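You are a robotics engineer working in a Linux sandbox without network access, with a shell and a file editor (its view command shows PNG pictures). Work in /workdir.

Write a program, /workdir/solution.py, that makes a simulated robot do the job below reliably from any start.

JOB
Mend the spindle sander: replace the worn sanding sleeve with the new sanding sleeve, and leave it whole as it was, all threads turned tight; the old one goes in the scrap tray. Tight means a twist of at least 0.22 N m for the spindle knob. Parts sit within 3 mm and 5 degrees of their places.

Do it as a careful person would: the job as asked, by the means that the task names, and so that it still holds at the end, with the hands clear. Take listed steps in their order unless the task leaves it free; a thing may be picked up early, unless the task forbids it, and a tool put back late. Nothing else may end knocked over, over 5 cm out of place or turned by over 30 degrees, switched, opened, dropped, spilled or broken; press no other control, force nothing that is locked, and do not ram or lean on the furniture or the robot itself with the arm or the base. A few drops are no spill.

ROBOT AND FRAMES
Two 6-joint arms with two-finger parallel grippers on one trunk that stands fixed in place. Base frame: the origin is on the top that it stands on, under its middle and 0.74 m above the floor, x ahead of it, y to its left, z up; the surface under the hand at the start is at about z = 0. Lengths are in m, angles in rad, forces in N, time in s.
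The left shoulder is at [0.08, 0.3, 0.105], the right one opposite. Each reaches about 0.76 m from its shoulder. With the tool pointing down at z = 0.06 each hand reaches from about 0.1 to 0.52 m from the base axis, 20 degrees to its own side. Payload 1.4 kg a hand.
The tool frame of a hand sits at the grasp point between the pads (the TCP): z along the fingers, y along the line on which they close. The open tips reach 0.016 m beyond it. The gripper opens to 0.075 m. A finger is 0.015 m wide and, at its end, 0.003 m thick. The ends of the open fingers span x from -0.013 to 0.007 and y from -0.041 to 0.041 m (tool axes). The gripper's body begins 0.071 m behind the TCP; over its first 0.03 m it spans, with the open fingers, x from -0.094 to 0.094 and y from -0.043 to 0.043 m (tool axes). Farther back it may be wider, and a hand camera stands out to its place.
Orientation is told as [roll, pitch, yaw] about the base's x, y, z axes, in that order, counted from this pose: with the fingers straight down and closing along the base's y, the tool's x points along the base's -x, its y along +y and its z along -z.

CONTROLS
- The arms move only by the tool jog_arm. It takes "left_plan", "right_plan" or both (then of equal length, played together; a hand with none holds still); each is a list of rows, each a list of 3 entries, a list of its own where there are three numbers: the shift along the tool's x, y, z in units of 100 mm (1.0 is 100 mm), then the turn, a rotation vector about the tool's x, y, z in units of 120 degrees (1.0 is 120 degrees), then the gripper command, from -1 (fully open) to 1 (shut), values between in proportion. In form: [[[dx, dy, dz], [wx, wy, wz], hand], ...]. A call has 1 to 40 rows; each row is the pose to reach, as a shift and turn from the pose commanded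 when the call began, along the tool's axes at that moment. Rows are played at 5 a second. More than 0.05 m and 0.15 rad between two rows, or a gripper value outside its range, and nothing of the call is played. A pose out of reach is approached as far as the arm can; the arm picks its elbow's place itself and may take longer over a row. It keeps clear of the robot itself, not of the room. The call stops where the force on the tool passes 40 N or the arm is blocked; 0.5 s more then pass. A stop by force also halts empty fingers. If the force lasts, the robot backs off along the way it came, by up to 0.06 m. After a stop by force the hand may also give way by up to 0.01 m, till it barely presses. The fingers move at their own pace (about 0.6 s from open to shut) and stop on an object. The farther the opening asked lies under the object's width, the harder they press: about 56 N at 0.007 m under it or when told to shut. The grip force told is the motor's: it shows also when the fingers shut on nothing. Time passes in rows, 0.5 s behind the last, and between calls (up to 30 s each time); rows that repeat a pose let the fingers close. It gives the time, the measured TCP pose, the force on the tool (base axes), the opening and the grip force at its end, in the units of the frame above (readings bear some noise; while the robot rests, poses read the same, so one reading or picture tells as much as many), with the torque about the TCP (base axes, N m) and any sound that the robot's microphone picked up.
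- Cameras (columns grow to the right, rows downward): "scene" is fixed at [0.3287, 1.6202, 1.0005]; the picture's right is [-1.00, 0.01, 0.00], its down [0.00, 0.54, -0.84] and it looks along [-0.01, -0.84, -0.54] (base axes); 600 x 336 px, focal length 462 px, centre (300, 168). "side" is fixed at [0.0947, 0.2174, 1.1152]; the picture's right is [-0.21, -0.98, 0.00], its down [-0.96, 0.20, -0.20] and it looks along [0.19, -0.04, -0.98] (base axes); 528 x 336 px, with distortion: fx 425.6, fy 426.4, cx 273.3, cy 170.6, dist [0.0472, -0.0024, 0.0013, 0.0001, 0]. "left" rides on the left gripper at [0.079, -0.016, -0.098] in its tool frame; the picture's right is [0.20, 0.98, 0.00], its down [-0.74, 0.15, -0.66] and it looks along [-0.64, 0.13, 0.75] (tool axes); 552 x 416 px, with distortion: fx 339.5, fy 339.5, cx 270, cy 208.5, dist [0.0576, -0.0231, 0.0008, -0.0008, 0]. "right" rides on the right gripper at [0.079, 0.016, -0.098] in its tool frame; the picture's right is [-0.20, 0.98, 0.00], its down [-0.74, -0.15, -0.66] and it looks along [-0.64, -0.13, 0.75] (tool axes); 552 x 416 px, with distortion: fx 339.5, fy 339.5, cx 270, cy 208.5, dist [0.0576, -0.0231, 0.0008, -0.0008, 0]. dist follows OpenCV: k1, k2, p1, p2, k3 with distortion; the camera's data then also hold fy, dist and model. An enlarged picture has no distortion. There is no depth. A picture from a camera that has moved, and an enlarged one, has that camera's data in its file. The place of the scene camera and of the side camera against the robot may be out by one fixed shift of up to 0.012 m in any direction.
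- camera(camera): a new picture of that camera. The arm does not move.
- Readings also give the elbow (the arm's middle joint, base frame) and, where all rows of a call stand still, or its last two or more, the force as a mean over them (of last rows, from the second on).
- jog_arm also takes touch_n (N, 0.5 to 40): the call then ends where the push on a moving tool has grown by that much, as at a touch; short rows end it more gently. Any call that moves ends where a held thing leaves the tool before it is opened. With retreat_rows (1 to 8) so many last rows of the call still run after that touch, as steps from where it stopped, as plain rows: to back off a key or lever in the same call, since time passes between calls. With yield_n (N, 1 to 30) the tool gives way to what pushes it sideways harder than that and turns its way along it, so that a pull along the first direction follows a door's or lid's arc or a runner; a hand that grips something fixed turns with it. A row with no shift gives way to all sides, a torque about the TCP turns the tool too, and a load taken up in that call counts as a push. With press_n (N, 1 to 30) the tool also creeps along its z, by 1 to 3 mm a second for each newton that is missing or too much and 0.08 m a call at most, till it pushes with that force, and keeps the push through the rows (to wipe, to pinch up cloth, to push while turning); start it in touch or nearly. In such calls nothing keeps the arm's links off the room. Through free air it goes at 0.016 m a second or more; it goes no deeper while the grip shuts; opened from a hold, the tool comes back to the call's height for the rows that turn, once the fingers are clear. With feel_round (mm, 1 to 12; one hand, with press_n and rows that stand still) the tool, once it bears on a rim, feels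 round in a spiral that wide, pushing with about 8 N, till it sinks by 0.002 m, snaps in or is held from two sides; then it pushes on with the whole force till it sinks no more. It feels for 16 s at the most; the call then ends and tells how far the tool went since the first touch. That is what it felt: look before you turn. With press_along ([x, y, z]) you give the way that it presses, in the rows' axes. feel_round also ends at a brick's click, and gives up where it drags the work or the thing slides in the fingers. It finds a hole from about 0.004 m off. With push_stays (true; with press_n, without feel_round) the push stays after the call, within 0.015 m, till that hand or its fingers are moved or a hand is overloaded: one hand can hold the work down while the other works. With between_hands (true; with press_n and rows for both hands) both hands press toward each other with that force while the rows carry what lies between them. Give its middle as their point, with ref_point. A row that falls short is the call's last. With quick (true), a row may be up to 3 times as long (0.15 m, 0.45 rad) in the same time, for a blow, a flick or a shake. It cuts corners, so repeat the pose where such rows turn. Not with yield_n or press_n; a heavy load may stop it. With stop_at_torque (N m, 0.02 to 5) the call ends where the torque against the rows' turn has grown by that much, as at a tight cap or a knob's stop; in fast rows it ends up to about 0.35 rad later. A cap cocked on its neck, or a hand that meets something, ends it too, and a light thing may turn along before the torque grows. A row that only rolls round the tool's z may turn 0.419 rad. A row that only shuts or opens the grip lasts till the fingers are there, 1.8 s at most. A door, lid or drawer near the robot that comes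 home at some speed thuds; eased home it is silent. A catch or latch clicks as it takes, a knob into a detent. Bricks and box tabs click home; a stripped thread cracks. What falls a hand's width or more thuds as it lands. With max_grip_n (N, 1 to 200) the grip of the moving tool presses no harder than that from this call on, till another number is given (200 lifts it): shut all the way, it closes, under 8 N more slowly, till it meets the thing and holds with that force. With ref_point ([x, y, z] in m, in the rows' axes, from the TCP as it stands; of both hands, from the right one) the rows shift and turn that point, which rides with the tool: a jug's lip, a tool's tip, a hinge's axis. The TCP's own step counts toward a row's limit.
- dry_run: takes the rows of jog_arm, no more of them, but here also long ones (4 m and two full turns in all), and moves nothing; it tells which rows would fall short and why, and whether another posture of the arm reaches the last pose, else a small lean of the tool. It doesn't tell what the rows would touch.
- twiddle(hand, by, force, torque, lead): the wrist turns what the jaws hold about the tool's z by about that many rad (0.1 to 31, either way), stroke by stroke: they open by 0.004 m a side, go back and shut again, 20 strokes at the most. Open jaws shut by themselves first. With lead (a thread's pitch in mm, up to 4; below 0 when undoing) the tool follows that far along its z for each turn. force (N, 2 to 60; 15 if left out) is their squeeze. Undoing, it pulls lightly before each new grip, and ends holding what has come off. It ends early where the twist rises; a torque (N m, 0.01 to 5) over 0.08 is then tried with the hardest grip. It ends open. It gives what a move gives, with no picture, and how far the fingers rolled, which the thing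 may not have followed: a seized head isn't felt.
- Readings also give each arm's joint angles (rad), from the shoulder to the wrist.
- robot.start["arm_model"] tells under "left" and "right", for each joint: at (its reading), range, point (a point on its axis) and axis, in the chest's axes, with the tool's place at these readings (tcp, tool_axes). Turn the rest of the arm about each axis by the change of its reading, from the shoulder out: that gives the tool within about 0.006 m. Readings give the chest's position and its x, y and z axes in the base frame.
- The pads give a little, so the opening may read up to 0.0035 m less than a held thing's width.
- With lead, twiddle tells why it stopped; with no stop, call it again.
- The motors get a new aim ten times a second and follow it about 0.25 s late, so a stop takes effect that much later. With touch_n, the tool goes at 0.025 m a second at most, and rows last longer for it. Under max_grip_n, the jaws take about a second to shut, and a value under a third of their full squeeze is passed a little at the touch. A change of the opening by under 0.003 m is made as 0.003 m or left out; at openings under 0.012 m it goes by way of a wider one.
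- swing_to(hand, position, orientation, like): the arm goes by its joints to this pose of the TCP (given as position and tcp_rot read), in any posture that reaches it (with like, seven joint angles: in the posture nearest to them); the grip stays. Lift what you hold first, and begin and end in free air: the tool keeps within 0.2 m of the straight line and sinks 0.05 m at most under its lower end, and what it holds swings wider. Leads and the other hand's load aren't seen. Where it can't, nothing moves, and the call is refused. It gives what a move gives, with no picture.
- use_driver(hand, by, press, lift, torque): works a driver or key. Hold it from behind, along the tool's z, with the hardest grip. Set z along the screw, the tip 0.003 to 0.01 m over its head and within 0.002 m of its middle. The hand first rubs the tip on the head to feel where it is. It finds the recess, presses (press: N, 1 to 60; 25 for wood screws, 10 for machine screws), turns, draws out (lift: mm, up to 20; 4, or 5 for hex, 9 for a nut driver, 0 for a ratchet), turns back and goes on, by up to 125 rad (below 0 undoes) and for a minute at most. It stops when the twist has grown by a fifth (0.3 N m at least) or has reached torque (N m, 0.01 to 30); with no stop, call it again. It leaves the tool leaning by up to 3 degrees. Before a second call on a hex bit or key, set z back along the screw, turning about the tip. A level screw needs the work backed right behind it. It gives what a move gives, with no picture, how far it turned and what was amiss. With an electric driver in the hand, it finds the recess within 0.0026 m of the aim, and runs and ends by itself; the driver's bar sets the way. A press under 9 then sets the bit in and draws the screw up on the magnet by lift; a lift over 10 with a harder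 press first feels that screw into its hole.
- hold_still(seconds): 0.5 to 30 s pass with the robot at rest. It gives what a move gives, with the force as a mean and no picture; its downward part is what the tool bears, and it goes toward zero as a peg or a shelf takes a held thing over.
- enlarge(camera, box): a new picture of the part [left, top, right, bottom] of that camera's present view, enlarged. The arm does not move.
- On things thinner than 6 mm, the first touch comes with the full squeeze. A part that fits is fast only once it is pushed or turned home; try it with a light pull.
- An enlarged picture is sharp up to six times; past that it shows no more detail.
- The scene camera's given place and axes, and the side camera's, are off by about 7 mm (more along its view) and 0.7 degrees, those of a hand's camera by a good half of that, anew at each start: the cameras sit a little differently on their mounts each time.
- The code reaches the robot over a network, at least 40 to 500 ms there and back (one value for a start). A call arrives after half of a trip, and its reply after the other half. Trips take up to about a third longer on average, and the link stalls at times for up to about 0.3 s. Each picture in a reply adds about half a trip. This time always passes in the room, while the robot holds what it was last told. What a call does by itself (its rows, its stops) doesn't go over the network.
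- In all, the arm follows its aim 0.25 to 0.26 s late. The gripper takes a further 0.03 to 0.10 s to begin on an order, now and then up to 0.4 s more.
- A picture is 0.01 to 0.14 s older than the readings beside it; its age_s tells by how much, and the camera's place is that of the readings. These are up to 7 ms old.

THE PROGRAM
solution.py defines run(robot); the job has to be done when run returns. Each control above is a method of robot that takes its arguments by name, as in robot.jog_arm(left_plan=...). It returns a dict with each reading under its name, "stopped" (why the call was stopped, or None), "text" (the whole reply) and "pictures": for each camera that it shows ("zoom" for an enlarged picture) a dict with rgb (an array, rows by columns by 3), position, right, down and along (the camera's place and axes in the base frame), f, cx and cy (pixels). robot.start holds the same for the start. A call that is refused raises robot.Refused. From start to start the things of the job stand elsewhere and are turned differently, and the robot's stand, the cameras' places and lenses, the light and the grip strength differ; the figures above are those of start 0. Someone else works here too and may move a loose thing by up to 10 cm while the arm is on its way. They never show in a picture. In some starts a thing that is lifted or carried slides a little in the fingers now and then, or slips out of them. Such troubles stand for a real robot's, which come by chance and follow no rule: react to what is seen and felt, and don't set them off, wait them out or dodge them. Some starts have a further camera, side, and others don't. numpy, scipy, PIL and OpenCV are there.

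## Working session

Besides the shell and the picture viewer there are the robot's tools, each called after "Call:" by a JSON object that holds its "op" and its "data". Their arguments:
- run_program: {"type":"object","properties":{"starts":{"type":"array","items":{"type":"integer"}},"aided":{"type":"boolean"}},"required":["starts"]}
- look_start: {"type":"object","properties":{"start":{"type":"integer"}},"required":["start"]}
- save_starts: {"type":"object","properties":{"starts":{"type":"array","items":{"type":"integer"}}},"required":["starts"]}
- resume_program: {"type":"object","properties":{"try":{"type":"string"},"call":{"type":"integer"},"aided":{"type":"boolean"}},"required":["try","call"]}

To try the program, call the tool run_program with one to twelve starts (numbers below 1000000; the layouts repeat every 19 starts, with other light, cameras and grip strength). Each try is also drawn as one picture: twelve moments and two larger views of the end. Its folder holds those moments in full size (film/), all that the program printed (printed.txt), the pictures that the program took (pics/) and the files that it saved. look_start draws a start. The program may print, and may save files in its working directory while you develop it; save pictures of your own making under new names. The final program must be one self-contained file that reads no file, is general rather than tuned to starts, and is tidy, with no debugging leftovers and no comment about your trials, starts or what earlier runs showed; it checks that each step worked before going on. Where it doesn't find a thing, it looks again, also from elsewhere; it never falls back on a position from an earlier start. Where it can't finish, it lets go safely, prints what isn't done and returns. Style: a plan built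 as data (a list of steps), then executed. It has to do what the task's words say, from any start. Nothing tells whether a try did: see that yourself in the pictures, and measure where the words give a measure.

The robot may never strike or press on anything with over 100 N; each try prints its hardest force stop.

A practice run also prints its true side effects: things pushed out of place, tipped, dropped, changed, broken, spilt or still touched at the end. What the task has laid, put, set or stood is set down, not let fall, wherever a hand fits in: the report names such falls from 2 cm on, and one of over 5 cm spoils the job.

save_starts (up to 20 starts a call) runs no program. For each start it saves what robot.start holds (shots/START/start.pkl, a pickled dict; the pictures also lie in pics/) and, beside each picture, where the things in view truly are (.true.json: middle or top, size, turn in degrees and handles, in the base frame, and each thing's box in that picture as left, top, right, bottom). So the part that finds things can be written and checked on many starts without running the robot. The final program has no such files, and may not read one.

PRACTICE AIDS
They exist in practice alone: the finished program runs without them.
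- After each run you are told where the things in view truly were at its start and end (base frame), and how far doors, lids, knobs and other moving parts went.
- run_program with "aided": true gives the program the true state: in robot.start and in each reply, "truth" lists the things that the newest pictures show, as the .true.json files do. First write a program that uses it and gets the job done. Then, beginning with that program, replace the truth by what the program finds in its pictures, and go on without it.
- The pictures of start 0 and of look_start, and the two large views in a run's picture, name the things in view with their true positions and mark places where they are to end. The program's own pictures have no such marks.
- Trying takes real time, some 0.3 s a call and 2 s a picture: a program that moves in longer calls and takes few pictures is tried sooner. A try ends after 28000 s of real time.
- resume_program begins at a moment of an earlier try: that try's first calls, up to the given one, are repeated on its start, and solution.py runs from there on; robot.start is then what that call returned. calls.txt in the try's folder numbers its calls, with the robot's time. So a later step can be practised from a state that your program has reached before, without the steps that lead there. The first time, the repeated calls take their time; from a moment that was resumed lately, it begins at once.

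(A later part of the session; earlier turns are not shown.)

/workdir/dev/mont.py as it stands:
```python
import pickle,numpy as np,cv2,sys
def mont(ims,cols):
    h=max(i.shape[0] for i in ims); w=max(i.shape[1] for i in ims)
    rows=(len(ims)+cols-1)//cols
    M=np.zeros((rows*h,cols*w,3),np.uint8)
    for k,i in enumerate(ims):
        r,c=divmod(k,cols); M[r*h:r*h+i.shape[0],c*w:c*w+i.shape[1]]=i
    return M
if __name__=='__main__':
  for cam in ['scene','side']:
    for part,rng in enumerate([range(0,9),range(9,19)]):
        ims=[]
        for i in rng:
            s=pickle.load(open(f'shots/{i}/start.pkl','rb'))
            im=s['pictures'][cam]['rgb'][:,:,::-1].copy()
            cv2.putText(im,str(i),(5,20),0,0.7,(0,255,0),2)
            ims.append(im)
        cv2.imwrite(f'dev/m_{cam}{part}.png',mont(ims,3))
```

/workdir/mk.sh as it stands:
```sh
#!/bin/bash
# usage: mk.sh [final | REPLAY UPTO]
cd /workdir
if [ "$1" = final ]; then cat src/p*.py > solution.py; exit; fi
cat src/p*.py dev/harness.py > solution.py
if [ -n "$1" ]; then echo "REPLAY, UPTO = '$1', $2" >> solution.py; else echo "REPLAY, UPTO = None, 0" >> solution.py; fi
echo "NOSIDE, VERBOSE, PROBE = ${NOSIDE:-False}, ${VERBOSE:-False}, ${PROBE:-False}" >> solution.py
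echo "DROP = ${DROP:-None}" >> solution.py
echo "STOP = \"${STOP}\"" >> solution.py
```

Call:
{"op": "run_program", "data": {"starts": [1000,1001,1002,1003,1004,1005,1006,1007,1008,1009,1010,1011]}}

```text
start 1000: the program ran to its end; ended at 804 s after 497 calls; force stops 0; side effects: none; picture: runs/036_start1000/film.png
truly, at the start (base frame, m): new sanding sleeve middle [0.43, -0.135, 0.025], turned -46.0 degrees; spindle washer middle [0.286, -0.187, 0.061], turned -45.0 degrees; spindle knob middle [0.286, -0.187, 0.077], turned -45.0 degrees; worn sanding sleeve middle [0.286, -0.187, 0.033], turned -45.0 degrees; scrap tray top [0.245, 0.064, 0.004], turned -77.0 degrees; maple shelf bracket middle [0.294, 0.41, 0.01], turned -37.0 degrees; wide sanding sleeve middle [0.59, -0.364, 0.025], turned -45.0 degrees; scrap tray middle [0.245, 0.064, 0.02], turned -77.0 degrees; spindle sander leaflet middle [0.548, 0.155, 0.133], turned -50.0 degrees
truly, at the end (base frame, m): new sanding sleeve middle [0.286, -0.188, 0.033], turned -87.0 degrees; spindle washer middle [0.287, -0.187, 0.06], turned -92.0 degrees; spindle knob middle [0.286, -0.187, 0.076], turned -22.0 degrees; worn sanding sleeve middle [0.248, 0.05, 0.029], turned -14.0 degrees; scrap tray top [0.245, 0.064, 0.004], turned -77.0 degrees; maple shelf bracket middle [0.294, 0.41, 0.01], turned -37.0 degrees; scrap tray middle [0.245, 0.064, 0.02], turned -77.0 degrees; spindle sander leaflet middle [0.548, 0.155, 0.133], turned -50.0 degrees; wide sanding sleeve middle [0.59, -0.364, 0.025], turned -45.0 degrees
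Done: find the sander
Done: calibrate the hands on its plate
Done: find the scrap tray
Done: find the new sleeve
Done: unscrew the knob
Done: lay the knob aside
Done: lay the washer aside
Done: put the worn sleeve in the scrap tray
Done: put the new sleeve on the drum
put the washer back: the washer is not where it should be
Done: put the washer back
Done: put the knob back
The knob bears 0.67 N m.
Done: tighten the knob
Done: take the hands away

start 1001: the program ran to its end; ended at 808 s after 495 calls; force stops 0; side effects: none; picture: runs/036_start1001/film.png
truly, at the start (base frame, m): new sanding sleeve middle [0.437, -0.152, 0.025], turned -47.0 degrees; spindle washer middle [0.27, -0.035, 0.061], turned -90.0 degrees; spindle knob middle [0.27, -0.035, 0.077], turned -90.0 degrees; worn sanding sleeve middle [0.27, -0.035, 0.033], turned -90.0 degrees; scrap tray top [0.262, 0.253, 0.004], turned -120.0 degrees; wide sanding sleeve middle [0.36, -0.375, 0.025], turned -90.0 degrees; scrap tray middle [0.262, 0.253, 0.02], turned -120.0 degrees; maple shelf bracket middle [0.698, 0.383, 0.01], turned -82.0 degrees; cherry shelf bracket middle [0.694, -0.465, 0.01], turned -104.0 degrees; spindle sander leaflet middle [0.677, 0.072, 0.133], turned -89.0 degrees
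truly, at the end (base frame, m): new sanding sleeve middle [0.27, -0.035, 0.033], turned -60.0 degrees; spindle washer middle [0.27, -0.034, 0.06], turned -90.0 degrees; spindle knob middle [0.27, -0.035, 0.076], turned 175.0 degrees; worn sanding sleeve middle [0.259, 0.254, 0.029], turned -48.0 degrees; scrap tray top [0.262, 0.253, 0.004], turned -120.0 degrees; wide sanding sleeve middle [0.36, -0.375, 0.025], turned -90.0 degrees; scrap tray middle [0.262, 0.253, 0.02], turned -120.0 degrees
Done: find the sander
Done: calibrate the hands on its plate
Done: find the scrap tray
Done: find the new sleeve
Done: unscrew the knob
Done: lay the knob aside
Done: lay the washer aside
Done: put the worn sleeve in the scrap tray
Done: put the new sleeve on the drum
Done: put the washer back
Done: put the knob back
The knob bears 0.70 N m.
Done: tighten the knob
Done: take the hands away

start 1002: the program ran to its end; ended at 873 s after 482 calls; force stops 0; side effects: none; picture: runs/036_start1002/film.png
truly, at the start (base frame, m): new sanding sleeve middle [0.461, -0.058, 0.025], turned 95.0 degrees; spindle washer middle [0.27, -0.035, 0.061], turned -90.0 degrees; spindle knob middle [0.27, -0.035, 0.077], turned -90.0 degrees; worn sanding sleeve middle [0.27, -0.035, 0.033], turned -90.0 degrees; scrap tray top [0.398, 0.252, 0.004], turned -52.0 degrees; scrap tray middle [0.398, 0.252, 0.02], turned -52.0 degrees; wide sanding sleeve middle [0.36, -0.375, 0.025], turned -90.0 degrees; maple shelf bracket middle [0.698, 0.383, 0.01], turned -82.0 degrees; cherry shelf bracket middle [0.694, -0.465, 0.01], turned -104.0 degrees; spindle sander leaflet middle [0.661, -0.002, 0.133], turned -78.0 degrees
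truly, at the end (base frame, m): new sanding sleeve middle [0.27, -0.035, 0.033], turned 3.0 degrees; spindle washer middle [0.271, -0.035, 0.06], turned -84.0 degrees; spindle knob middle [0.27, -0.035, 0.076], turned -174.0 degrees; worn sanding sleeve middle [0.394, 0.253, 0.029], turned -37.0 degrees; scrap tray top [0.398, 0.252, 0.004], turned -52.0 degrees; wide sanding sleeve middle [0.36, -0.375, 0.025], turned -90.0 degrees; scrap tray middle [0.398, 0.252, 0.02], turned -52.0 degrees
Done: find the sander
Done: calibrate the hands on its plate
Done: find the scrap tray
Done: find the new sleeve
Done: unscrew the knob
Done: lay the knob aside
Done: lay the washer aside
Done: put the worn sleeve in the scrap tray
Done: put the new sleeve on the drum
Done: put the washer back
Done: put the knob back
The knob bears 0.65 N m.
Done: tighten the knob
Done: take the hands away

start 1003: the program ran to its end; ended at 888 s after 496 calls; force stops 0; side effects: none; picture: runs/036_start1003/film.png
truly, at the start (base frame, m): new sanding sleeve middle [0.19, -0.228, 0.025], turned 14.0 degrees; spindle washer middle [0.27, -0.035, 0.061], turned -90.0 degrees; spindle knob middle [0.27, -0.035, 0.077], turned -90.0 degrees; worn sanding sleeve middle [0.27, -0.035, 0.033], turned -90.0 degrees; scrap tray top [0.441, 0.251, 0.004], turned -114.0 degrees; scrap tray middle [0.441, 0.251, 0.02], turned -114.0 degrees; wide sanding sleeve middle [0.36, -0.375, 0.025], turned -90.0 degrees; spindle sander leaflet middle [0.596, -0.134, 0.133], turned -72.0 degrees; maple shelf bracket middle [0.698, 0.383, 0.01], turned -82.0 degrees; cherry shelf bracket middle [0.694, -0.465, 0.01], turned -104.0 degrees
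truly, at the end (base frame, m): new sanding sleeve middle [0.27, -0.035, 0.033], turned 34.0 degrees; spindle washer middle [0.269, -0.035, 0.06], turned -103.0 degrees; spindle knob middle [0.27, -0.035, 0.076], turned 165.0 degrees; worn sanding sleeve middle [0.439, 0.252, 0.029], turned -37.0 degrees; scrap tray top [0.441, 0.251, 0.004], turned -114.0 degrees; wide sanding sleeve middle [0.36, -0.375, 0.025], turned -90.0 degrees; scrap tray middle [0.441, 0.251, 0.02], turned -114.0 degrees; spindle sander leaflet middle [0.596, -0.134, 0.133], turned -72.0 degrees
Done: find the sander
Done: calibrate the hands on its plate
Done: find the scrap tray
Done: find the new sleeve
Done: unscrew the knob
Done: lay the knob aside
Done: lay the washer aside
Done: put the worn sleeve in the scrap tray
Done: put the new sleeve on the drum
Done: put the washer back
Done: put the knob back
The knob bears 0.67 N m.
Done: tighten the knob
Done: take the hands away

start 1004: the program ran to its end; ended at 837 s after 477 calls; force stops 0; side effects: none; picture: runs/036_start1004/film.png
truly, at the start (base frame, m): new sanding sleeve middle [0.429, -0.136, 0.025], turned -107.0 degrees; spindle washer middle [0.27, -0.035, 0.061], turned -90.0 degrees; spindle knob middle [0.27, -0.035, 0.077], turned -90.0 degrees; worn sanding sleeve middle [0.27, -0.035, 0.033], turned -90.0 degrees; scrap tray top [0.294, 0.287, 0.004], turned -56.0 degrees; wide sanding sleeve middle [0.36, -0.375, 0.025], turned -90.0 degrees; scrap tray middle [0.294, 0.287, 0.02], turned -56.0 degrees; maple shelf bracket middle [0.698, 0.383, 0.01], turned -82.0 degrees; cherry shelf bracket middle [0.694, -0.465, 0.01], turned -104.0 degrees; spindle sander leaflet middle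 [0.646, 0.012, 0.133], turned -85.0 degrees
truly, at the end (base frame, m): new sanding sleeve middle [0.27, -0.036, 0.033], turned -142.0 degrees; spindle washer middle [0.27, -0.034, 0.06], turned -67.0 degrees; spindle knob middle [0.27, -0.035, 0.076], turned 82.0 degrees; worn sanding sleeve middle [0.293, 0.288, 0.029], turned -30.0 degrees; scrap tray top [0.294, 0.287, 0.004], turned -56.0 degrees; scrap tray middle [0.294, 0.287, 0.02], turned -56.0 degrees; wide sanding sleeve middle [0.36, -0.375, 0.025], turned -90.0 degrees
Done: find the sander
Done: calibrate the hands on its plate
Done: find the scrap tray
Done: find the new sleeve
Done: unscrew the knob
Done: lay the knob aside
Done: lay the washer aside
Done: put the worn sleeve in the scrap tray
Done: put the new sleeve on the drum
Done: put the washer back
Done: put the knob back
The knob bears 0.77 N m.
Done: tighten the knob
Done: take the hands away

start 1005: the program ran to its end; ended at 902 s after 488 calls; force stops 0; side effects: none; picture: runs/036_start1005/film.png
truly, at the start (base frame, m): new sanding sleeve middle [0.134, -0.09, 0.025], turned 77.0 degrees; spindle washer middle [0.27, -0.035, 0.061], turned -90.0 degrees; spindle knob middle [0.27, -0.035, 0.077], turned -90.0 degrees; worn sanding sleeve middle [0.27, -0.035, 0.033], turned -90.0 degrees; scrap tray top [0.413, 0.236, 0.004], turned -123.0 degrees; scrap tray middle [0.413, 0.236, 0.02], turned -123.0 degrees; wide sanding sleeve middle [0.36, -0.375, 0.025], turned -90.0 degrees; maple shelf bracket middle [0.698, 0.383, 0.01], turned -82.0 degrees; spindle sander leaflet middle [0.647, -0.073, 0.133], turned -92.0 degrees; cherry shelf bracket middle [0.694, -0.465, 0.01], turned -104.0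 degrees
truly, at the end (base frame, m): new sanding sleeve middle [0.27, -0.035, 0.033], turned 50.0 degrees; spindle washer middle [0.271, -0.035, 0.06], turned -91.0 degrees; spindle knob middle [0.27, -0.035, 0.076], turned 174.0 degrees; worn sanding sleeve middle [0.412, 0.238, 0.029], turned -37.0 degrees; scrap tray top [0.413, 0.236, 0.004], turned -123.0 degrees; wide sanding sleeve middle [0.36, -0.375, 0.025], turned -90.0 degrees; scrap tray middle [0.413, 0.236, 0.02], turned -123.0 degrees
Done: find the sander
Done: calibrate the hands on its plate
Done: find the scrap tray
Done: find the new sleeve
Done: unscrew the knob
Done: lay the knob aside
Done: lay the washer aside
Done: put the worn sleeve in the scrap tray
Done: put the new sleeve on the drum
Done: put the washer back
Done: put the knob back
The knob bears 0.74 N m.
Done: tighten the knob
Done: take the hands away

start 1006: the program ran to its end; ended at 802 s after 505 calls; force stops 0; side effects: none; picture: runs/036_start1006/film.png
truly, at the start (base frame, m): new sanding sleeve middle [0.13, -0.16, 0.025], turned 128.0 degrees; spindle washer middle [0.27, -0.035, 0.061], turned -90.0 degrees; spindle knob middle [0.27, -0.035, 0.077], turned -90.0 degrees; worn sanding sleeve middle [0.27, -0.035, 0.033], turned -90.0 degrees; scrap tray top [0.307, 0.244, 0.004], turned -88.0 degrees; wide sanding sleeve middle [0.36, -0.375, 0.025], turned -90.0 degrees; scrap tray middle [0.307, 0.244, 0.02], turned -88.0 degrees; spindle sander leaflet middle [0.607, -0.083, 0.133], turned -79.0 degrees; maple shelf bracket middle [0.698, 0.383, 0.01], turned -82.0 degrees; cherry shelf bracket middle [0.694, -0.465, 0.01], turned -104.0 degrees
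truly, at the end (base frame, m): new sanding sleeve middle [0.27, -0.035, 0.033], turned 167.0 degrees; spindle washer middle [0.27, -0.035, 0.06], turned -70.0 degrees; spindle knob middle [0.27, -0.035, 0.076], turned 170.0 degrees; worn sanding sleeve middle [0.306, 0.246, 0.029], turned -38.0 degrees; scrap tray top [0.307, 0.244, 0.004], turned -88.0 degrees; wide sanding sleeve middle [0.36, -0.375, 0.025], turned -90.0 degrees; scrap tray middle [0.307, 0.244, 0.02], turned -88.0 degrees
Done: find the sander
Done: calibrate the hands on its plate
Done: find the scrap tray
Done: find the new sleeve
Done: unscrew the knob
Done: lay the knob aside
Done: lay the washer aside
Done: put the worn sleeve in the scrap tray
put the new sleeve on the drum: the fingers did not get down to the new sleeve
Done: put the new sleeve on the drum
Done: put the washer back
Done: put the knob back
The knob bears 0.66 N m.
Done: tighten the knob
Done: take the hands away

start 1007: the program ran to its end; ended at 758 s after 485 calls; force stops 0; side effects: none; picture: runs/036_start1007/film.png
truly, at the start (base frame, m): new sanding sleeve middle [0.196, -0.067, 0.025], turned 96.0 degrees; spindle washer middle [0.27, 0.165, 0.061], turned -90.0 degrees; spindle knob middle [0.27, 0.165, 0.077], turned -90.0 degrees; worn sanding sleeve middle [0.27, 0.165, 0.033], turned -90.0 degrees; scrap tray top [0.371, 0.467, 0.004], turned -59.0 degrees; wide sanding sleeve middle [0.36, -0.175, 0.025], turned -90.0 degrees; scrap tray middle [0.371, 0.467, 0.02], turned -59.0 degrees; spindle sander leaflet middle [0.668, 0.226, 0.133], turned -99.0 degrees; cherry shelf bracket middle [0.694, -0.265, 0.01], turned -104.0 degrees; maple shelf bracket middle [0.698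, 0.583, 0.01], turned -82.0 degrees
truly, at the end (base frame, m): new sanding sleeve middle [0.27, 0.165, 0.033], turned 129.0 degrees; spindle washer middle [0.27, 0.166, 0.06], turned -98.0 degrees; spindle knob middle [0.27, 0.165, 0.076], turned 161.0 degrees; worn sanding sleeve middle [0.37, 0.468, 0.029], turned -22.0 degrees; scrap tray top [0.371, 0.467, 0.004], turned -59.0 degrees; scrap tray middle [0.371, 0.467, 0.02], turned -59.0 degrees; wide sanding sleeve middle [0.36, -0.175, 0.025], turned -90.0 degrees; pull backplate middle [0.309, -0.75, 0.026], turned -90.0 degrees; hardware board middle [0.335, -0.75, 0.014], turned -90.0 degrees
Done: find the sander
Done: calibrate the hands on its plate
Done: find the scrap tray
Done: find the new sleeve
Done: unscrew the knob
Done: lay the knob aside
Done: lay the washer aside
Done: put the worn sleeve in the scrap tray
Done: put the new sleeve on the drum
Done: put the washer back
Done: put the knob back
The knob bears 0.76 N m.
Done: tighten the knob
Done: take the hands away

start 1008: the program ran to its end; ended at 821 s after 507 calls; force stops 0; side effects: none; picture: runs/036_start1008/film.png
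truly, at the start (base frame, m): new sanding sleeve middle [0.363, -0.229, 0.025], turned 152.0 degrees; spindle washer middle [0.27, -0.035, 0.061], turned -90.0 degrees; spindle knob middle [0.27, -0.035, 0.077], turned -90.0 degrees; worn sanding sleeve middle [0.27, -0.035, 0.033], turned -90.0 degrees; scrap tray top [0.354, 0.269, 0.004], turned -108.0 degrees; scrap tray middle [0.354, 0.269, 0.02], turned -108.0 degrees; wide sanding sleeve middle [0.36, -0.375, 0.025], turned -90.0 degrees; maple shelf bracket middle [0.698, 0.383, 0.01], turned -82.0 degrees; cherry shelf bracket middle [0.694, -0.465, 0.01], turned -104.0 degrees; spindle sander leaflet middle [0.669, -0.039, 0.133], turned -84.0 degrees
truly, at the end (base frame, m): new sanding sleeve middle [0.27, -0.035, 0.033], turned -158.0 degrees; spindle washer middle [0.269, -0.035, 0.06], turned -117.0 degrees; spindle knob middle [0.27, -0.035, 0.076], turned 167.0 degrees; worn sanding sleeve middle [0.353, 0.269, 0.029], turned -38.0 degrees; scrap tray top [0.354, 0.269, 0.004], turned -108.0 degrees; wide sanding sleeve middle [0.36, -0.375, 0.025], turned -90.0 degrees; scrap tray middle [0.354, 0.269, 0.02], turned -108.0 degrees
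Done: find the sander
Done: calibrate the hands on its plate
Done: find the scrap tray
Done: find the new sleeve
Done: unscrew the knob
Done: lay the knob aside
Done: lay the washer aside
Done: put the worn sleeve in the scrap tray
put the new sleeve on the drum: the new sleeve is not where it should be
Done: put the new sleeve on the drum
Done: put the washer back
Done: put the knob back
The knob bears 0.69 N m.
Done: tighten the knob
Done: take the hands away

start 1009: the program ran to its end; ended at 952 s after 483 calls; force stops 0; side effects: none; picture: runs/036_start1009/film.png
truly, at the start (base frame, m): new sanding sleeve middle [0.147, -0.217, 0.025], turned -80.0 degrees; spindle washer middle [0.27, -0.035, 0.061], turned -90.0 degrees; spindle knob middle [0.27, -0.035, 0.077], turned -90.0 degrees; worn sanding sleeve middle [0.27, -0.035, 0.033], turned -90.0 degrees; scrap tray top [0.252, 0.318, 0.004], turned -117.0 degrees; wide sanding sleeve middle [0.36, -0.375, 0.025], turned -90.0 degrees; scrap tray middle [0.252, 0.318, 0.02], turned -117.0 degrees; spindle sander leaflet middle [0.632, -0.112, 0.133], turned -104.0 degrees; maple shelf bracket middle [0.698, 0.383, 0.01], turned -82.0 degrees; cherry shelf bracket middle [0.694, -0.465, 0.01], turned -104.0 degrees
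truly, at the end (base frame, m): new sanding sleeve middle [0.27, -0.035, 0.033], turned -53.0 degrees; spindle washer middle [0.27, -0.035, 0.06], turned -106.0 degrees; spindle knob middle [0.27, -0.035, 0.076], turned 172.0 degrees; worn sanding sleeve middle [0.248, 0.319, 0.029], turned 1.0 degrees; scrap tray top [0.252, 0.318, 0.004], turned -117.0 degrees; scrap tray middle [0.252, 0.318, 0.02], turned -117.0 degrees; wide sanding sleeve middle [0.36, -0.375, 0.025], turned -90.0 degrees
Done: find the sander
Done: calibrate the hands on its plate
Done: find the scrap tray
Done: find the new sleeve
Done: unscrew the knob
Done: lay the knob aside
lay the washer aside: the washer slipped out of the fingers
Done: lay the washer aside
Done: put the worn sleeve in the scrap tray
Done: put the new sleeve on the drum
Done: put the washer back
Done: put the knob back
The knob bears 0.66 N m.
Done: tighten the knob
Done: take the hands away

start 1010: the program ran to its end; ended at 819 s after 482 calls; force stops 0; side effects: none; picture: runs/036_start1010/film.png
truly, at the start (base frame, m): new sanding sleeve middle [0.465, -0.195, 0.025], turned 97.0 degrees; spindle washer middle [0.27, -0.035, 0.061], turned -90.0 degrees; spindle knob middle [0.27, -0.035, 0.077], turned -90.0 degrees; worn sanding sleeve middle [0.27, -0.035, 0.033], turned -90.0 degrees; scrap tray top [0.446, 0.243, 0.004], turned -85.0 degrees; scrap tray middle [0.446, 0.243, 0.02], turned -85.0 degrees; wide sanding sleeve middle [0.36, -0.375, 0.025], turned -90.0 degrees; maple shelf bracket middle [0.698, 0.383, 0.01], turned -82.0 degrees; cherry shelf bracket middle [0.694, -0.465, 0.01], turned -104.0 degrees; spindle sander leaflet middle [0.696, 0.041, 0.133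], turned -90.0 degrees
truly, at the end (base frame, m): new sanding sleeve middle [0.269, -0.035, 0.033], turned 59.0 degrees; spindle washer middle [0.271, -0.035, 0.06], turned -121.0 degrees; spindle knob middle [0.27, -0.035, 0.076], turned -176.0 degrees; worn sanding sleeve middle [0.446, 0.243, 0.029], turned -39.0 degrees; scrap tray top [0.446, 0.243, 0.004], turned -85.0 degrees; wide sanding sleeve middle [0.36, -0.375, 0.025], turned -90.0 degrees; scrap tray middle [0.446, 0.243, 0.02], turned -85.0 degrees
Done: find the sander
Done: calibrate the hands on its plate
Done: find the scrap tray
Done: find the new sleeve
Done: unscrew the knob
Done: lay the knob aside
Done: lay the washer aside
Done: put the worn sleeve in the scrap tray
Done: put the new sleeve on the drum
Done: put the washer back
Done: put the knob back
The knob bears 0.66 N m.
Done: tighten the knob
Done: take the hands away

start 1011: the program ran to its end; ended at 1006 s after 646 calls; force stops 0; side effects: ss knob is still touched; picture: runs/036_start1011/film.png
truly, at the start (base frame, m): new sanding sleeve middle [0.295, -0.033, 0.025], turned -154.0 degrees; spindle washer middle [0.27, 0.165, 0.061], turned -90.0 degrees; spindle knob middle [0.27, 0.165, 0.077], turned -90.0 degrees; worn sanding sleeve middle [0.27, 0.165, 0.033], turned -90.0 degrees; scrap tray top [0.195, 0.511, 0.004], turned -81.0 degrees; wide sanding sleeve middle [0.36, -0.175, 0.025], turned -90.0 degrees; spindle sander leaflet middle [0.617, 0.12, 0.133], turned -69.0 degrees; cherry shelf bracket middle [0.694, -0.265, 0.01], turned -104.0 degrees; scrap tray middle [0.195, 0.511, 0.02], turned -81.0 degrees; maple shelf bracket middle [0.698, 0.583, 0.01], turned -82.0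 degrees
truly, at the end (base frame, m): new sanding sleeve middle [0.271, 0.166, 0.033], turned -140.0 degrees; spindle washer middle [0.27, 0.164, 0.061], turned -98.0 degrees; spindle knob middle [0.228, 0.256, 0.111], turned -100.0 degrees; worn sanding sleeve middle [0.192, 0.509, 0.029], turned 9.0 degrees; scrap tray top [0.195, 0.511, 0.004], turned -81.0 degrees; wide sanding sleeve middle [0.36, -0.175, 0.025], turned -90.0 degrees; scrap tray middle [0.195, 0.511, 0.02], turned -81.0 degrees; spindle sander leaflet middle [0.617, 0.12, 0.133], turned -69.0 degrees; pull backplate middle [0.309, -0.75, 0.026], turned -90.0 degrees; hardware board middle [0.335, -0.75, 0.014], turned -90.0 degrees
Done: find the sander
Done: calibrate the hands on its plate
Done: find the scrap tray
Done: find the new sleeve
Done: unscrew the knob
Done: lay the knob aside
Done: lay the washer aside
Done: put the worn sleeve in the scrap tray
Done: put the new sleeve on the drum
Done: put the washer back
put the knob back: the left arm does not reach
put the knob back: something is in the way of the knob
put the knob back: something is in the way of the knob
put the knob back: something is in the way of the knob
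put the knob back: something is in the way of the knob
put the knob back: something is in the way of the knob
put the knob back: something is in the way of the knob
put the knob back: something is in the way of the knob
let go: something is in the way of the knob
let go: something is in the way of the knob
let go: something is in the way of the knob
let go: something is in the way of the knob
let go: something is in the way of the knob
let go: something is in the way of the knob
let go: something is in the way of the knob
let go: something is in the way of the knob
Not done: put the knob back; tighten the knob; take the hands away
```

View /workdir/runs/036_start1011/film.png

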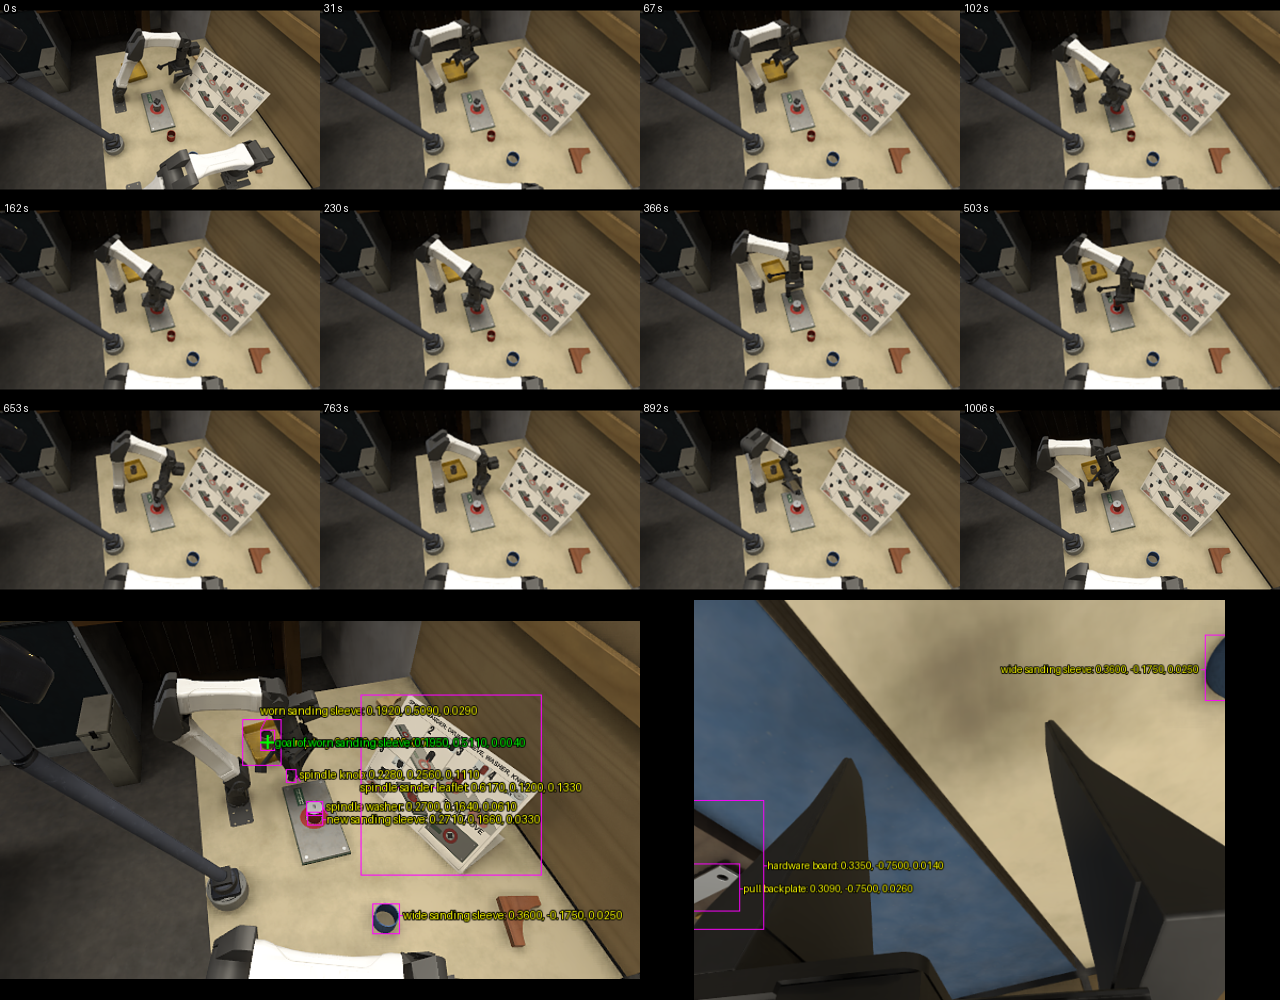

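```bash
cd /workdir/runs/036_start1011; ls; ls pics | tail -40 | tr '\n' ' '; sed -n 395,500p calls.txt | cut -c1-220
```

```text
calls.txt
film
film.png
pics
printed.txt
solution.py
383_left.json 383_left.png 401_left.json 401_left.png 415_left.json 415_left.png 451_left.json 451_left.png 454_left.json 454_left.png 470_left.json 470_left.png 478_left.json 478_left.png 484_left.json 484_left.png 499_left.json 499_left.png 510_left.json 510_left.png 518_left.json 518_left.png 524_left.json 524_left.png 539_left.json 539_left.png 553_left.json 553_left.png 561_left.json 561_left.png 568_left.json 568_left.png 581_left.json 581_left.png 599_left.json 599_left.png 608_left.json 608_left.png 614_left.json 614_left.png 395 686.3 s jog_arm
396 687.6 s jog_arm
397 688.7 s jog_arm
398 690.4 s jog_arm
399 692.4 s jog_arm
400 693.6 s jog_arm
401 695.4 s jog_arm
402 695.7 s dry_run
403 700.8 s jog_arm
404 701.1 s camera
405 713.6 s dry_run
406 717.0 s jog_arm
407 717.4 s camera
408 718.7 s dry_run
409 719.1 s dry_run
410 719.4 s dry_run
411 719.8 s dry_run
412 720.2 s dry_run
413 720.5 s dry_run
414 722.9 s jog_arm
415 723.3 s dry_run
416 723.7 s dry_run
417 724.1 s dry_run
418 724.5 s dry_run
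419 726.5 s jog_arm
420 728.4 s jog_arm
421 729.4 s jog_arm
422 729.8 s camera
423 731.8 s jog_arm
424 733.1 s jog_arm
425 734.5 s jog_arm
426 736.0 s jog_arm
427 737.5 s jog_arm
428 738.9 s jog_arm
429 740.2 s jog_arm
430 740.5 s camera
431 742.4 s jog_arm
432 744.8 s jog_arm
433 746.5 s jog_arm
434 748.5 s jog_arm
435 749.9 s jog_arm
436 750.2 s camera
437 751.6 s jog_arm
438 753.0 s jog_arm
439 754.5 s jog_arm
440 756.0 s jog_arm
441 757.4 s jog_arm
442 758.9 s jog_arm
443 760.1 s jog_arm
444 761.4 s jog_arm
445 762.7 s jog_arm
446 764.0 s jog_arm
447 765.0 s jog_arm
448 766.7 s jog_arm
449 768.9 s jog_arm
450 769.2 s camera
451 770.4 s dry_run
452 770.8 s dry_run
453 771.2 s dry_run
454 771.6 s dry_run
455 772.8 s jog_arm
456 775.1 s jog_arm
457 775.6 s dry_run
458 776.0 s dry_run
459 778.2 s jog_arm
460 779.3 s jog_arm
461 779.6 s camera
462 781.6 s jog_arm
463 782.8 s jog_arm
464 784.3 s jog_arm
465 785.8 s jog_arm
466 787.2 s jog_arm
467 788.7 s jog_arm
468 790.0 s jog_arm
469 790.4 s camera
470 792.2 s jog_arm
471 794.9 s jog_arm
472 796.5 s jog_arm
473 798.6 s jog_arm
474 801.2 s jog_arm
475 801.6 s camera
476 803.0 s jog_arm
477 804.3 s jog_arm
478 805.7 s jog_arm
479 807.3 s jog_arm
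480 808.8 s jog_arm
481 810.2 s jog_arm
482 811.3 s jog_arm
483 812.6 s jog_arm
484 813.8 s jog_arm
485 815.0 s jog_arm
486 816.1 s jog_arm
487 818.2 s jog_arm
488 820.2 s jog_arm
489 820.6 s camera
490 821.8 s dry_run
491 822.1 s dry_run
492 822.5 s dry_run
493 822.9 s dry_run
494 823.3 s dry_run
495 823.8 s dry_run
496 825.1 s jog_arm
497 828.3 s jog_arm
498 828.8 s dry_run
499 829.2 s dry_run
500 829.5 s dry_run
```

```bash
cd /workdir/runs/036_start1011; ls pics/*.png | tr '\n' ' '; cat pics/451_left.json; cat > /workdir/dev/pm.py <<'E'
import sys,cv2,glob,os,numpy as np
from mont import mont
run,lo,hi=sys.argv[1],int(sys.argv[2]),int(sys.argv[3]); ims=[]
for f in sorted(glob.glob(f'/workdir/runs/{run}/pics/*.png')):
    n=int(os.path.basename(f).split('_')[0])
    if lo<=n<=hi:
        im=cv2.resize(cv2.imread(f),(414,312)); im=(255*(im/255)**0.75).astype(np.uint8); cv2.putText(im,os.path.basename(f),(3,14),0,0.5,(0,255,255),1); ims.append(im)
cv2.imwrite('/workdir/dev/v.png',mont(ims,4))
E
cd /workdir/dev; python3 pm.py 036_start1011 330 490
```

```text
pics/000_left.png pics/000_right.png pics/000_scene.png pics/000_side.png pics/005_scene.png pics/006_side.png pics/010_left.png pics/013_left.png pics/016_left.png pics/018_left.png pics/021_left.png pics/023_left.png pics/027_right.png pics/030_right.png pics/032_right.png pics/035_right.png pics/038_scene.png pics/039_side.png pics/043_left.png pics/046_left.png pics/049_scene.png pics/050_side.png pics/054_right.png pics/057_right.png pics/064_left.png pics/082_left.png pics/092_left.png pics/102_left.png pics/113_left.png pics/123_left.png pics/132_left.png pics/142_left.png pics/151_left.png pics/160_left.png pics/170_left.png pics/179_left.png pics/187_left.png pics/202_left.png pics/210_left.png pics/216_left.png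 pics/223_left.png pics/236_left.png pics/244_left.png pics/253_left.png pics/260_left.png pics/263_left.png pics/278_left.png pics/279_left.png pics/285_left.png pics/296_left.png pics/304_left.png pics/324_left.png pics/331_left.png pics/338_left.png pics/346_left.png pics/361_left.png pics/367_left.png pics/374_left.png pics/383_left.png pics/401_left.png pics/415_left.png pics/451_left.png pics/454_left.png pics/470_left.png pics/478_left.png pics/484_left.png pics/499_left.png pics/510_left.png pics/518_left.png pics/524_left.png pics/539_left.png pics/553_left.png pics/561_left.png pics/568_left.png pics/581_left.png pics/599_left.png pics/608_left.png pics/614_left.png {"position": [0.2045, 0.3417, 0.2484], "right": [0.9959, 0.0886, 0.0221], "down": [0.0545, -0.771, 0.6345], "along": [0.0732, -0.6307, -0.7726], "f": 339.5, "cx": 270.0, "cy": 208.5, "fy": 339.5, "dist": [0.0576, -0.0231, 0.0008, -0.0008, 0], "model": "radial", "age_s": 0.042}
```

View /workdir/dev/v.png

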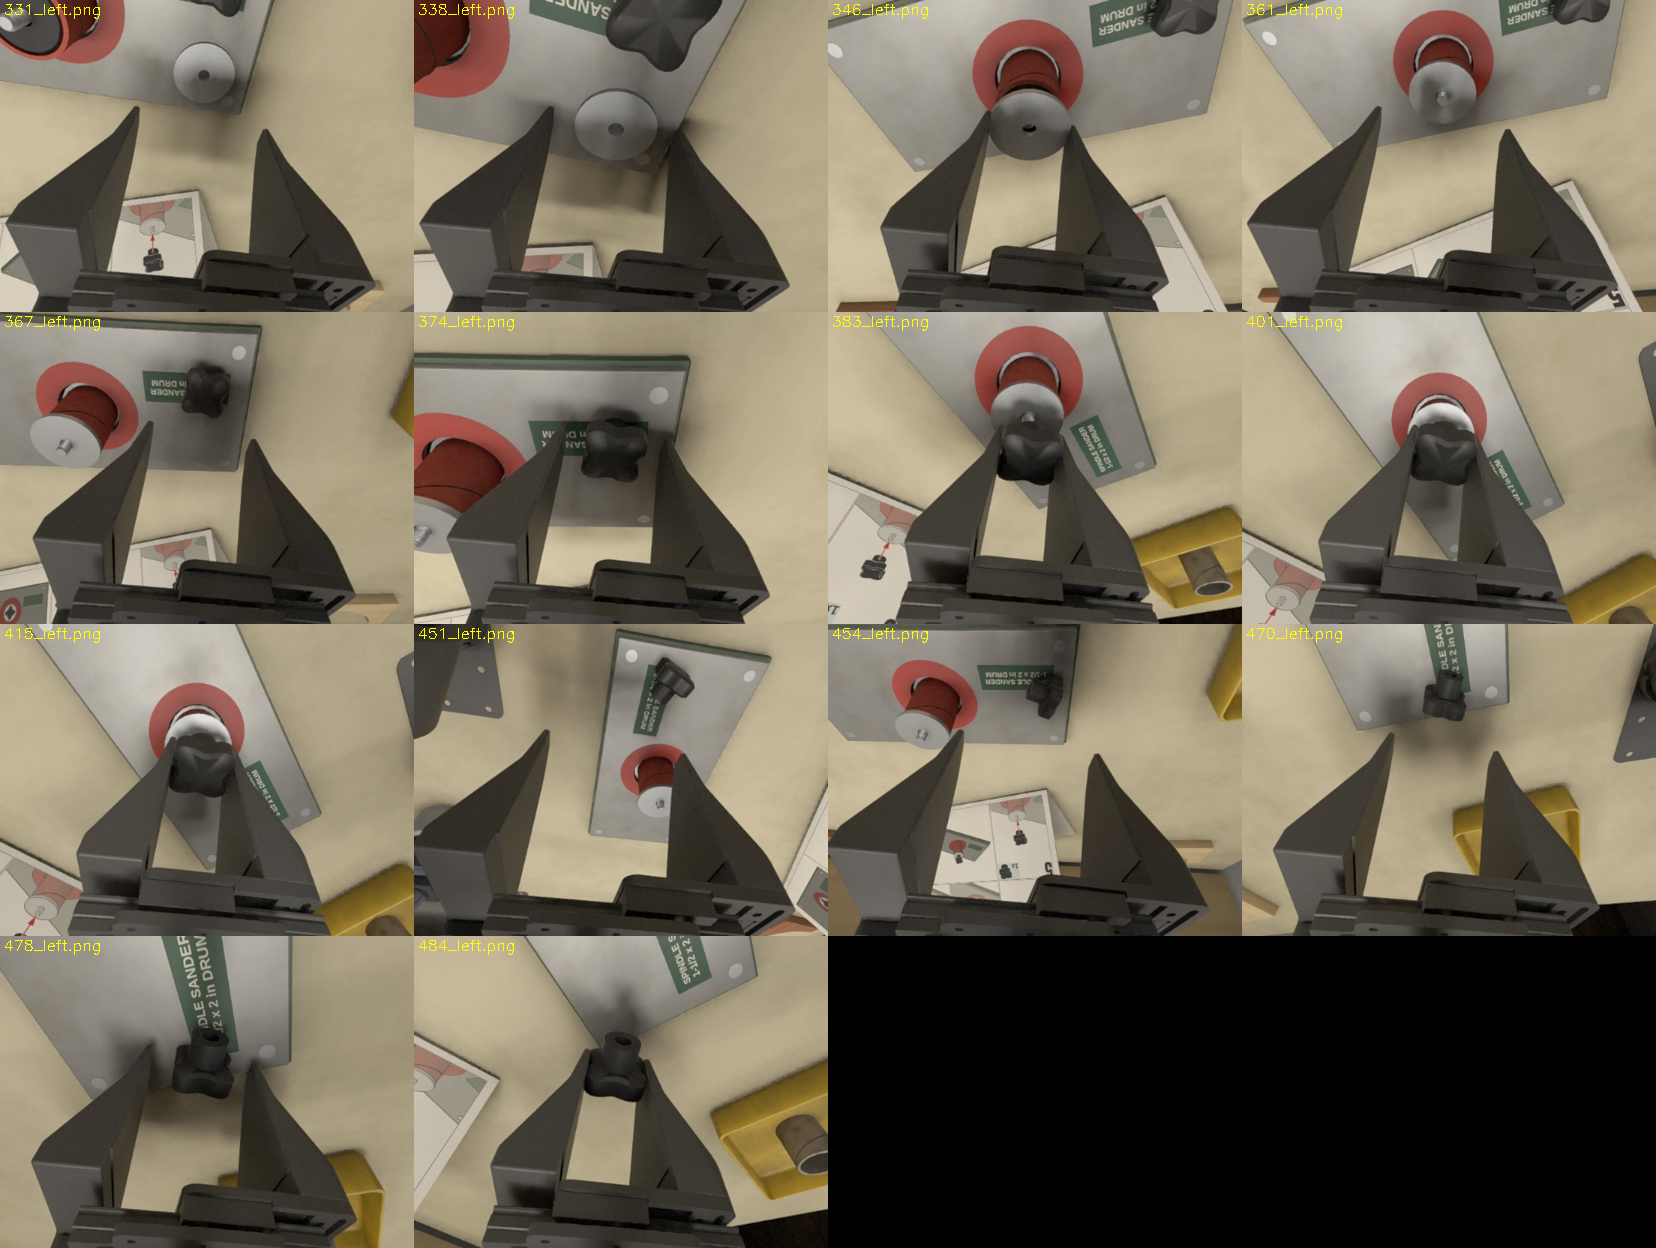

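```bash
cd /workdir/dev; python3 pm.py 036_start1011 490 700; cd ..; cp solution.py dev/final_036.py; ./mk.sh; sed -n 335,402p runs/036_start1011/calls.txt | awk '{printf "%s:%s ", $1, $4}'; sed -n 500,650p runs/036_start1011/calls.txt | awk '{printf "%s:%s ", $1, substr($4,1,1)}'
```

```text
335:jog_arm 336:jog_arm 337:jog_arm 338:jog_arm 339:camera 340:jog_arm 341:jog_arm 342:jog_arm 343:jog_arm 344:jog_arm 345:jog_arm 346:jog_arm 347:jog_arm 348:jog_arm 349:jog_arm 350:jog_arm 351:jog_arm 352:jog_arm 353:jog_arm 354:jog_arm 355:jog_arm 356:camera 357:jog_arm 358:jog_arm 359:jog_arm 360:jog_arm 361:jog_arm 362:jog_arm 363:jog_arm 364:jog_arm 365:jog_arm 366:jog_arm 367:jog_arm 368:jog_arm 369:jog_arm 370:camera 371:jog_arm 372:jog_arm 373:jog_arm 374:jog_arm 375:jog_arm 376:jog_arm 377:jog_arm 378:jog_arm 379:jog_arm 380:jog_arm 381:jog_arm 382:jog_arm 383:dry_run 384:jog_arm 385:jog_arm 386:jog_arm 387:jog_arm 388:jog_arm 389:jog_arm 390:jog_arm 391:jog_arm 392:jog_arm 393:jog_arm 394:jog_arm 395:jog_arm 396:jog_arm 397:jog_arm 398:jog_arm 399:jog_arm 400:jog_arm 401:jog_arm 402:dry_run 500:d 501:j 502:j 503:c 504:j 505:j 506:j 507:j 508:j 509:j 510:j 511:c 512:j 513:j 514:j 515:j 516:j 517:c 518:j 519:j 520:j 521:j 522:j 523:j 524:j 525:j 526:j 527:j 528:j 529:j 530:c 531:d 532:d 533:d 534:d 535:d 536:d 537:d 538:d 539:d 540:d 541:d 542:d 543:d 544:d 545:j 546:j 547:j 548:c 549:j 550:j 551:j 552:j 553:j 554:j 555:j 556:c 557:j 558:j 559:j 560:j 561:j 562:c 563:j 564:j 565:d 566:d 567:d 568:d 569:j 570:j 571:j 572:j 573:d 574:d 575:d 576:j 577:j 578:j 579:j 580:d 581:j 582:j 583:j 584:j 585:d 586:d 587:j 588:j 589:j 590:j 591:d 592:j 593:j 594:j 595:j 596:d 597:j 598:j 599:j 600:j 601:d 602:j 603:j 604:j 605:j 606:d 607:j 608:j 609:j 610:j 611:d 612:d 613:d 614:d 615:j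 616:j 617:j 618:j 619:d 620:d 621:d 622:j 623:j 624:j 625:j 626:d 627:j 628:j 629:j 630:j 631:d 632:d 633:j 634:j 635:j 636:j 637:d 638:j 639:j 640:j 641:j 642:d 643:j 644:j 645:j 646:j 
```

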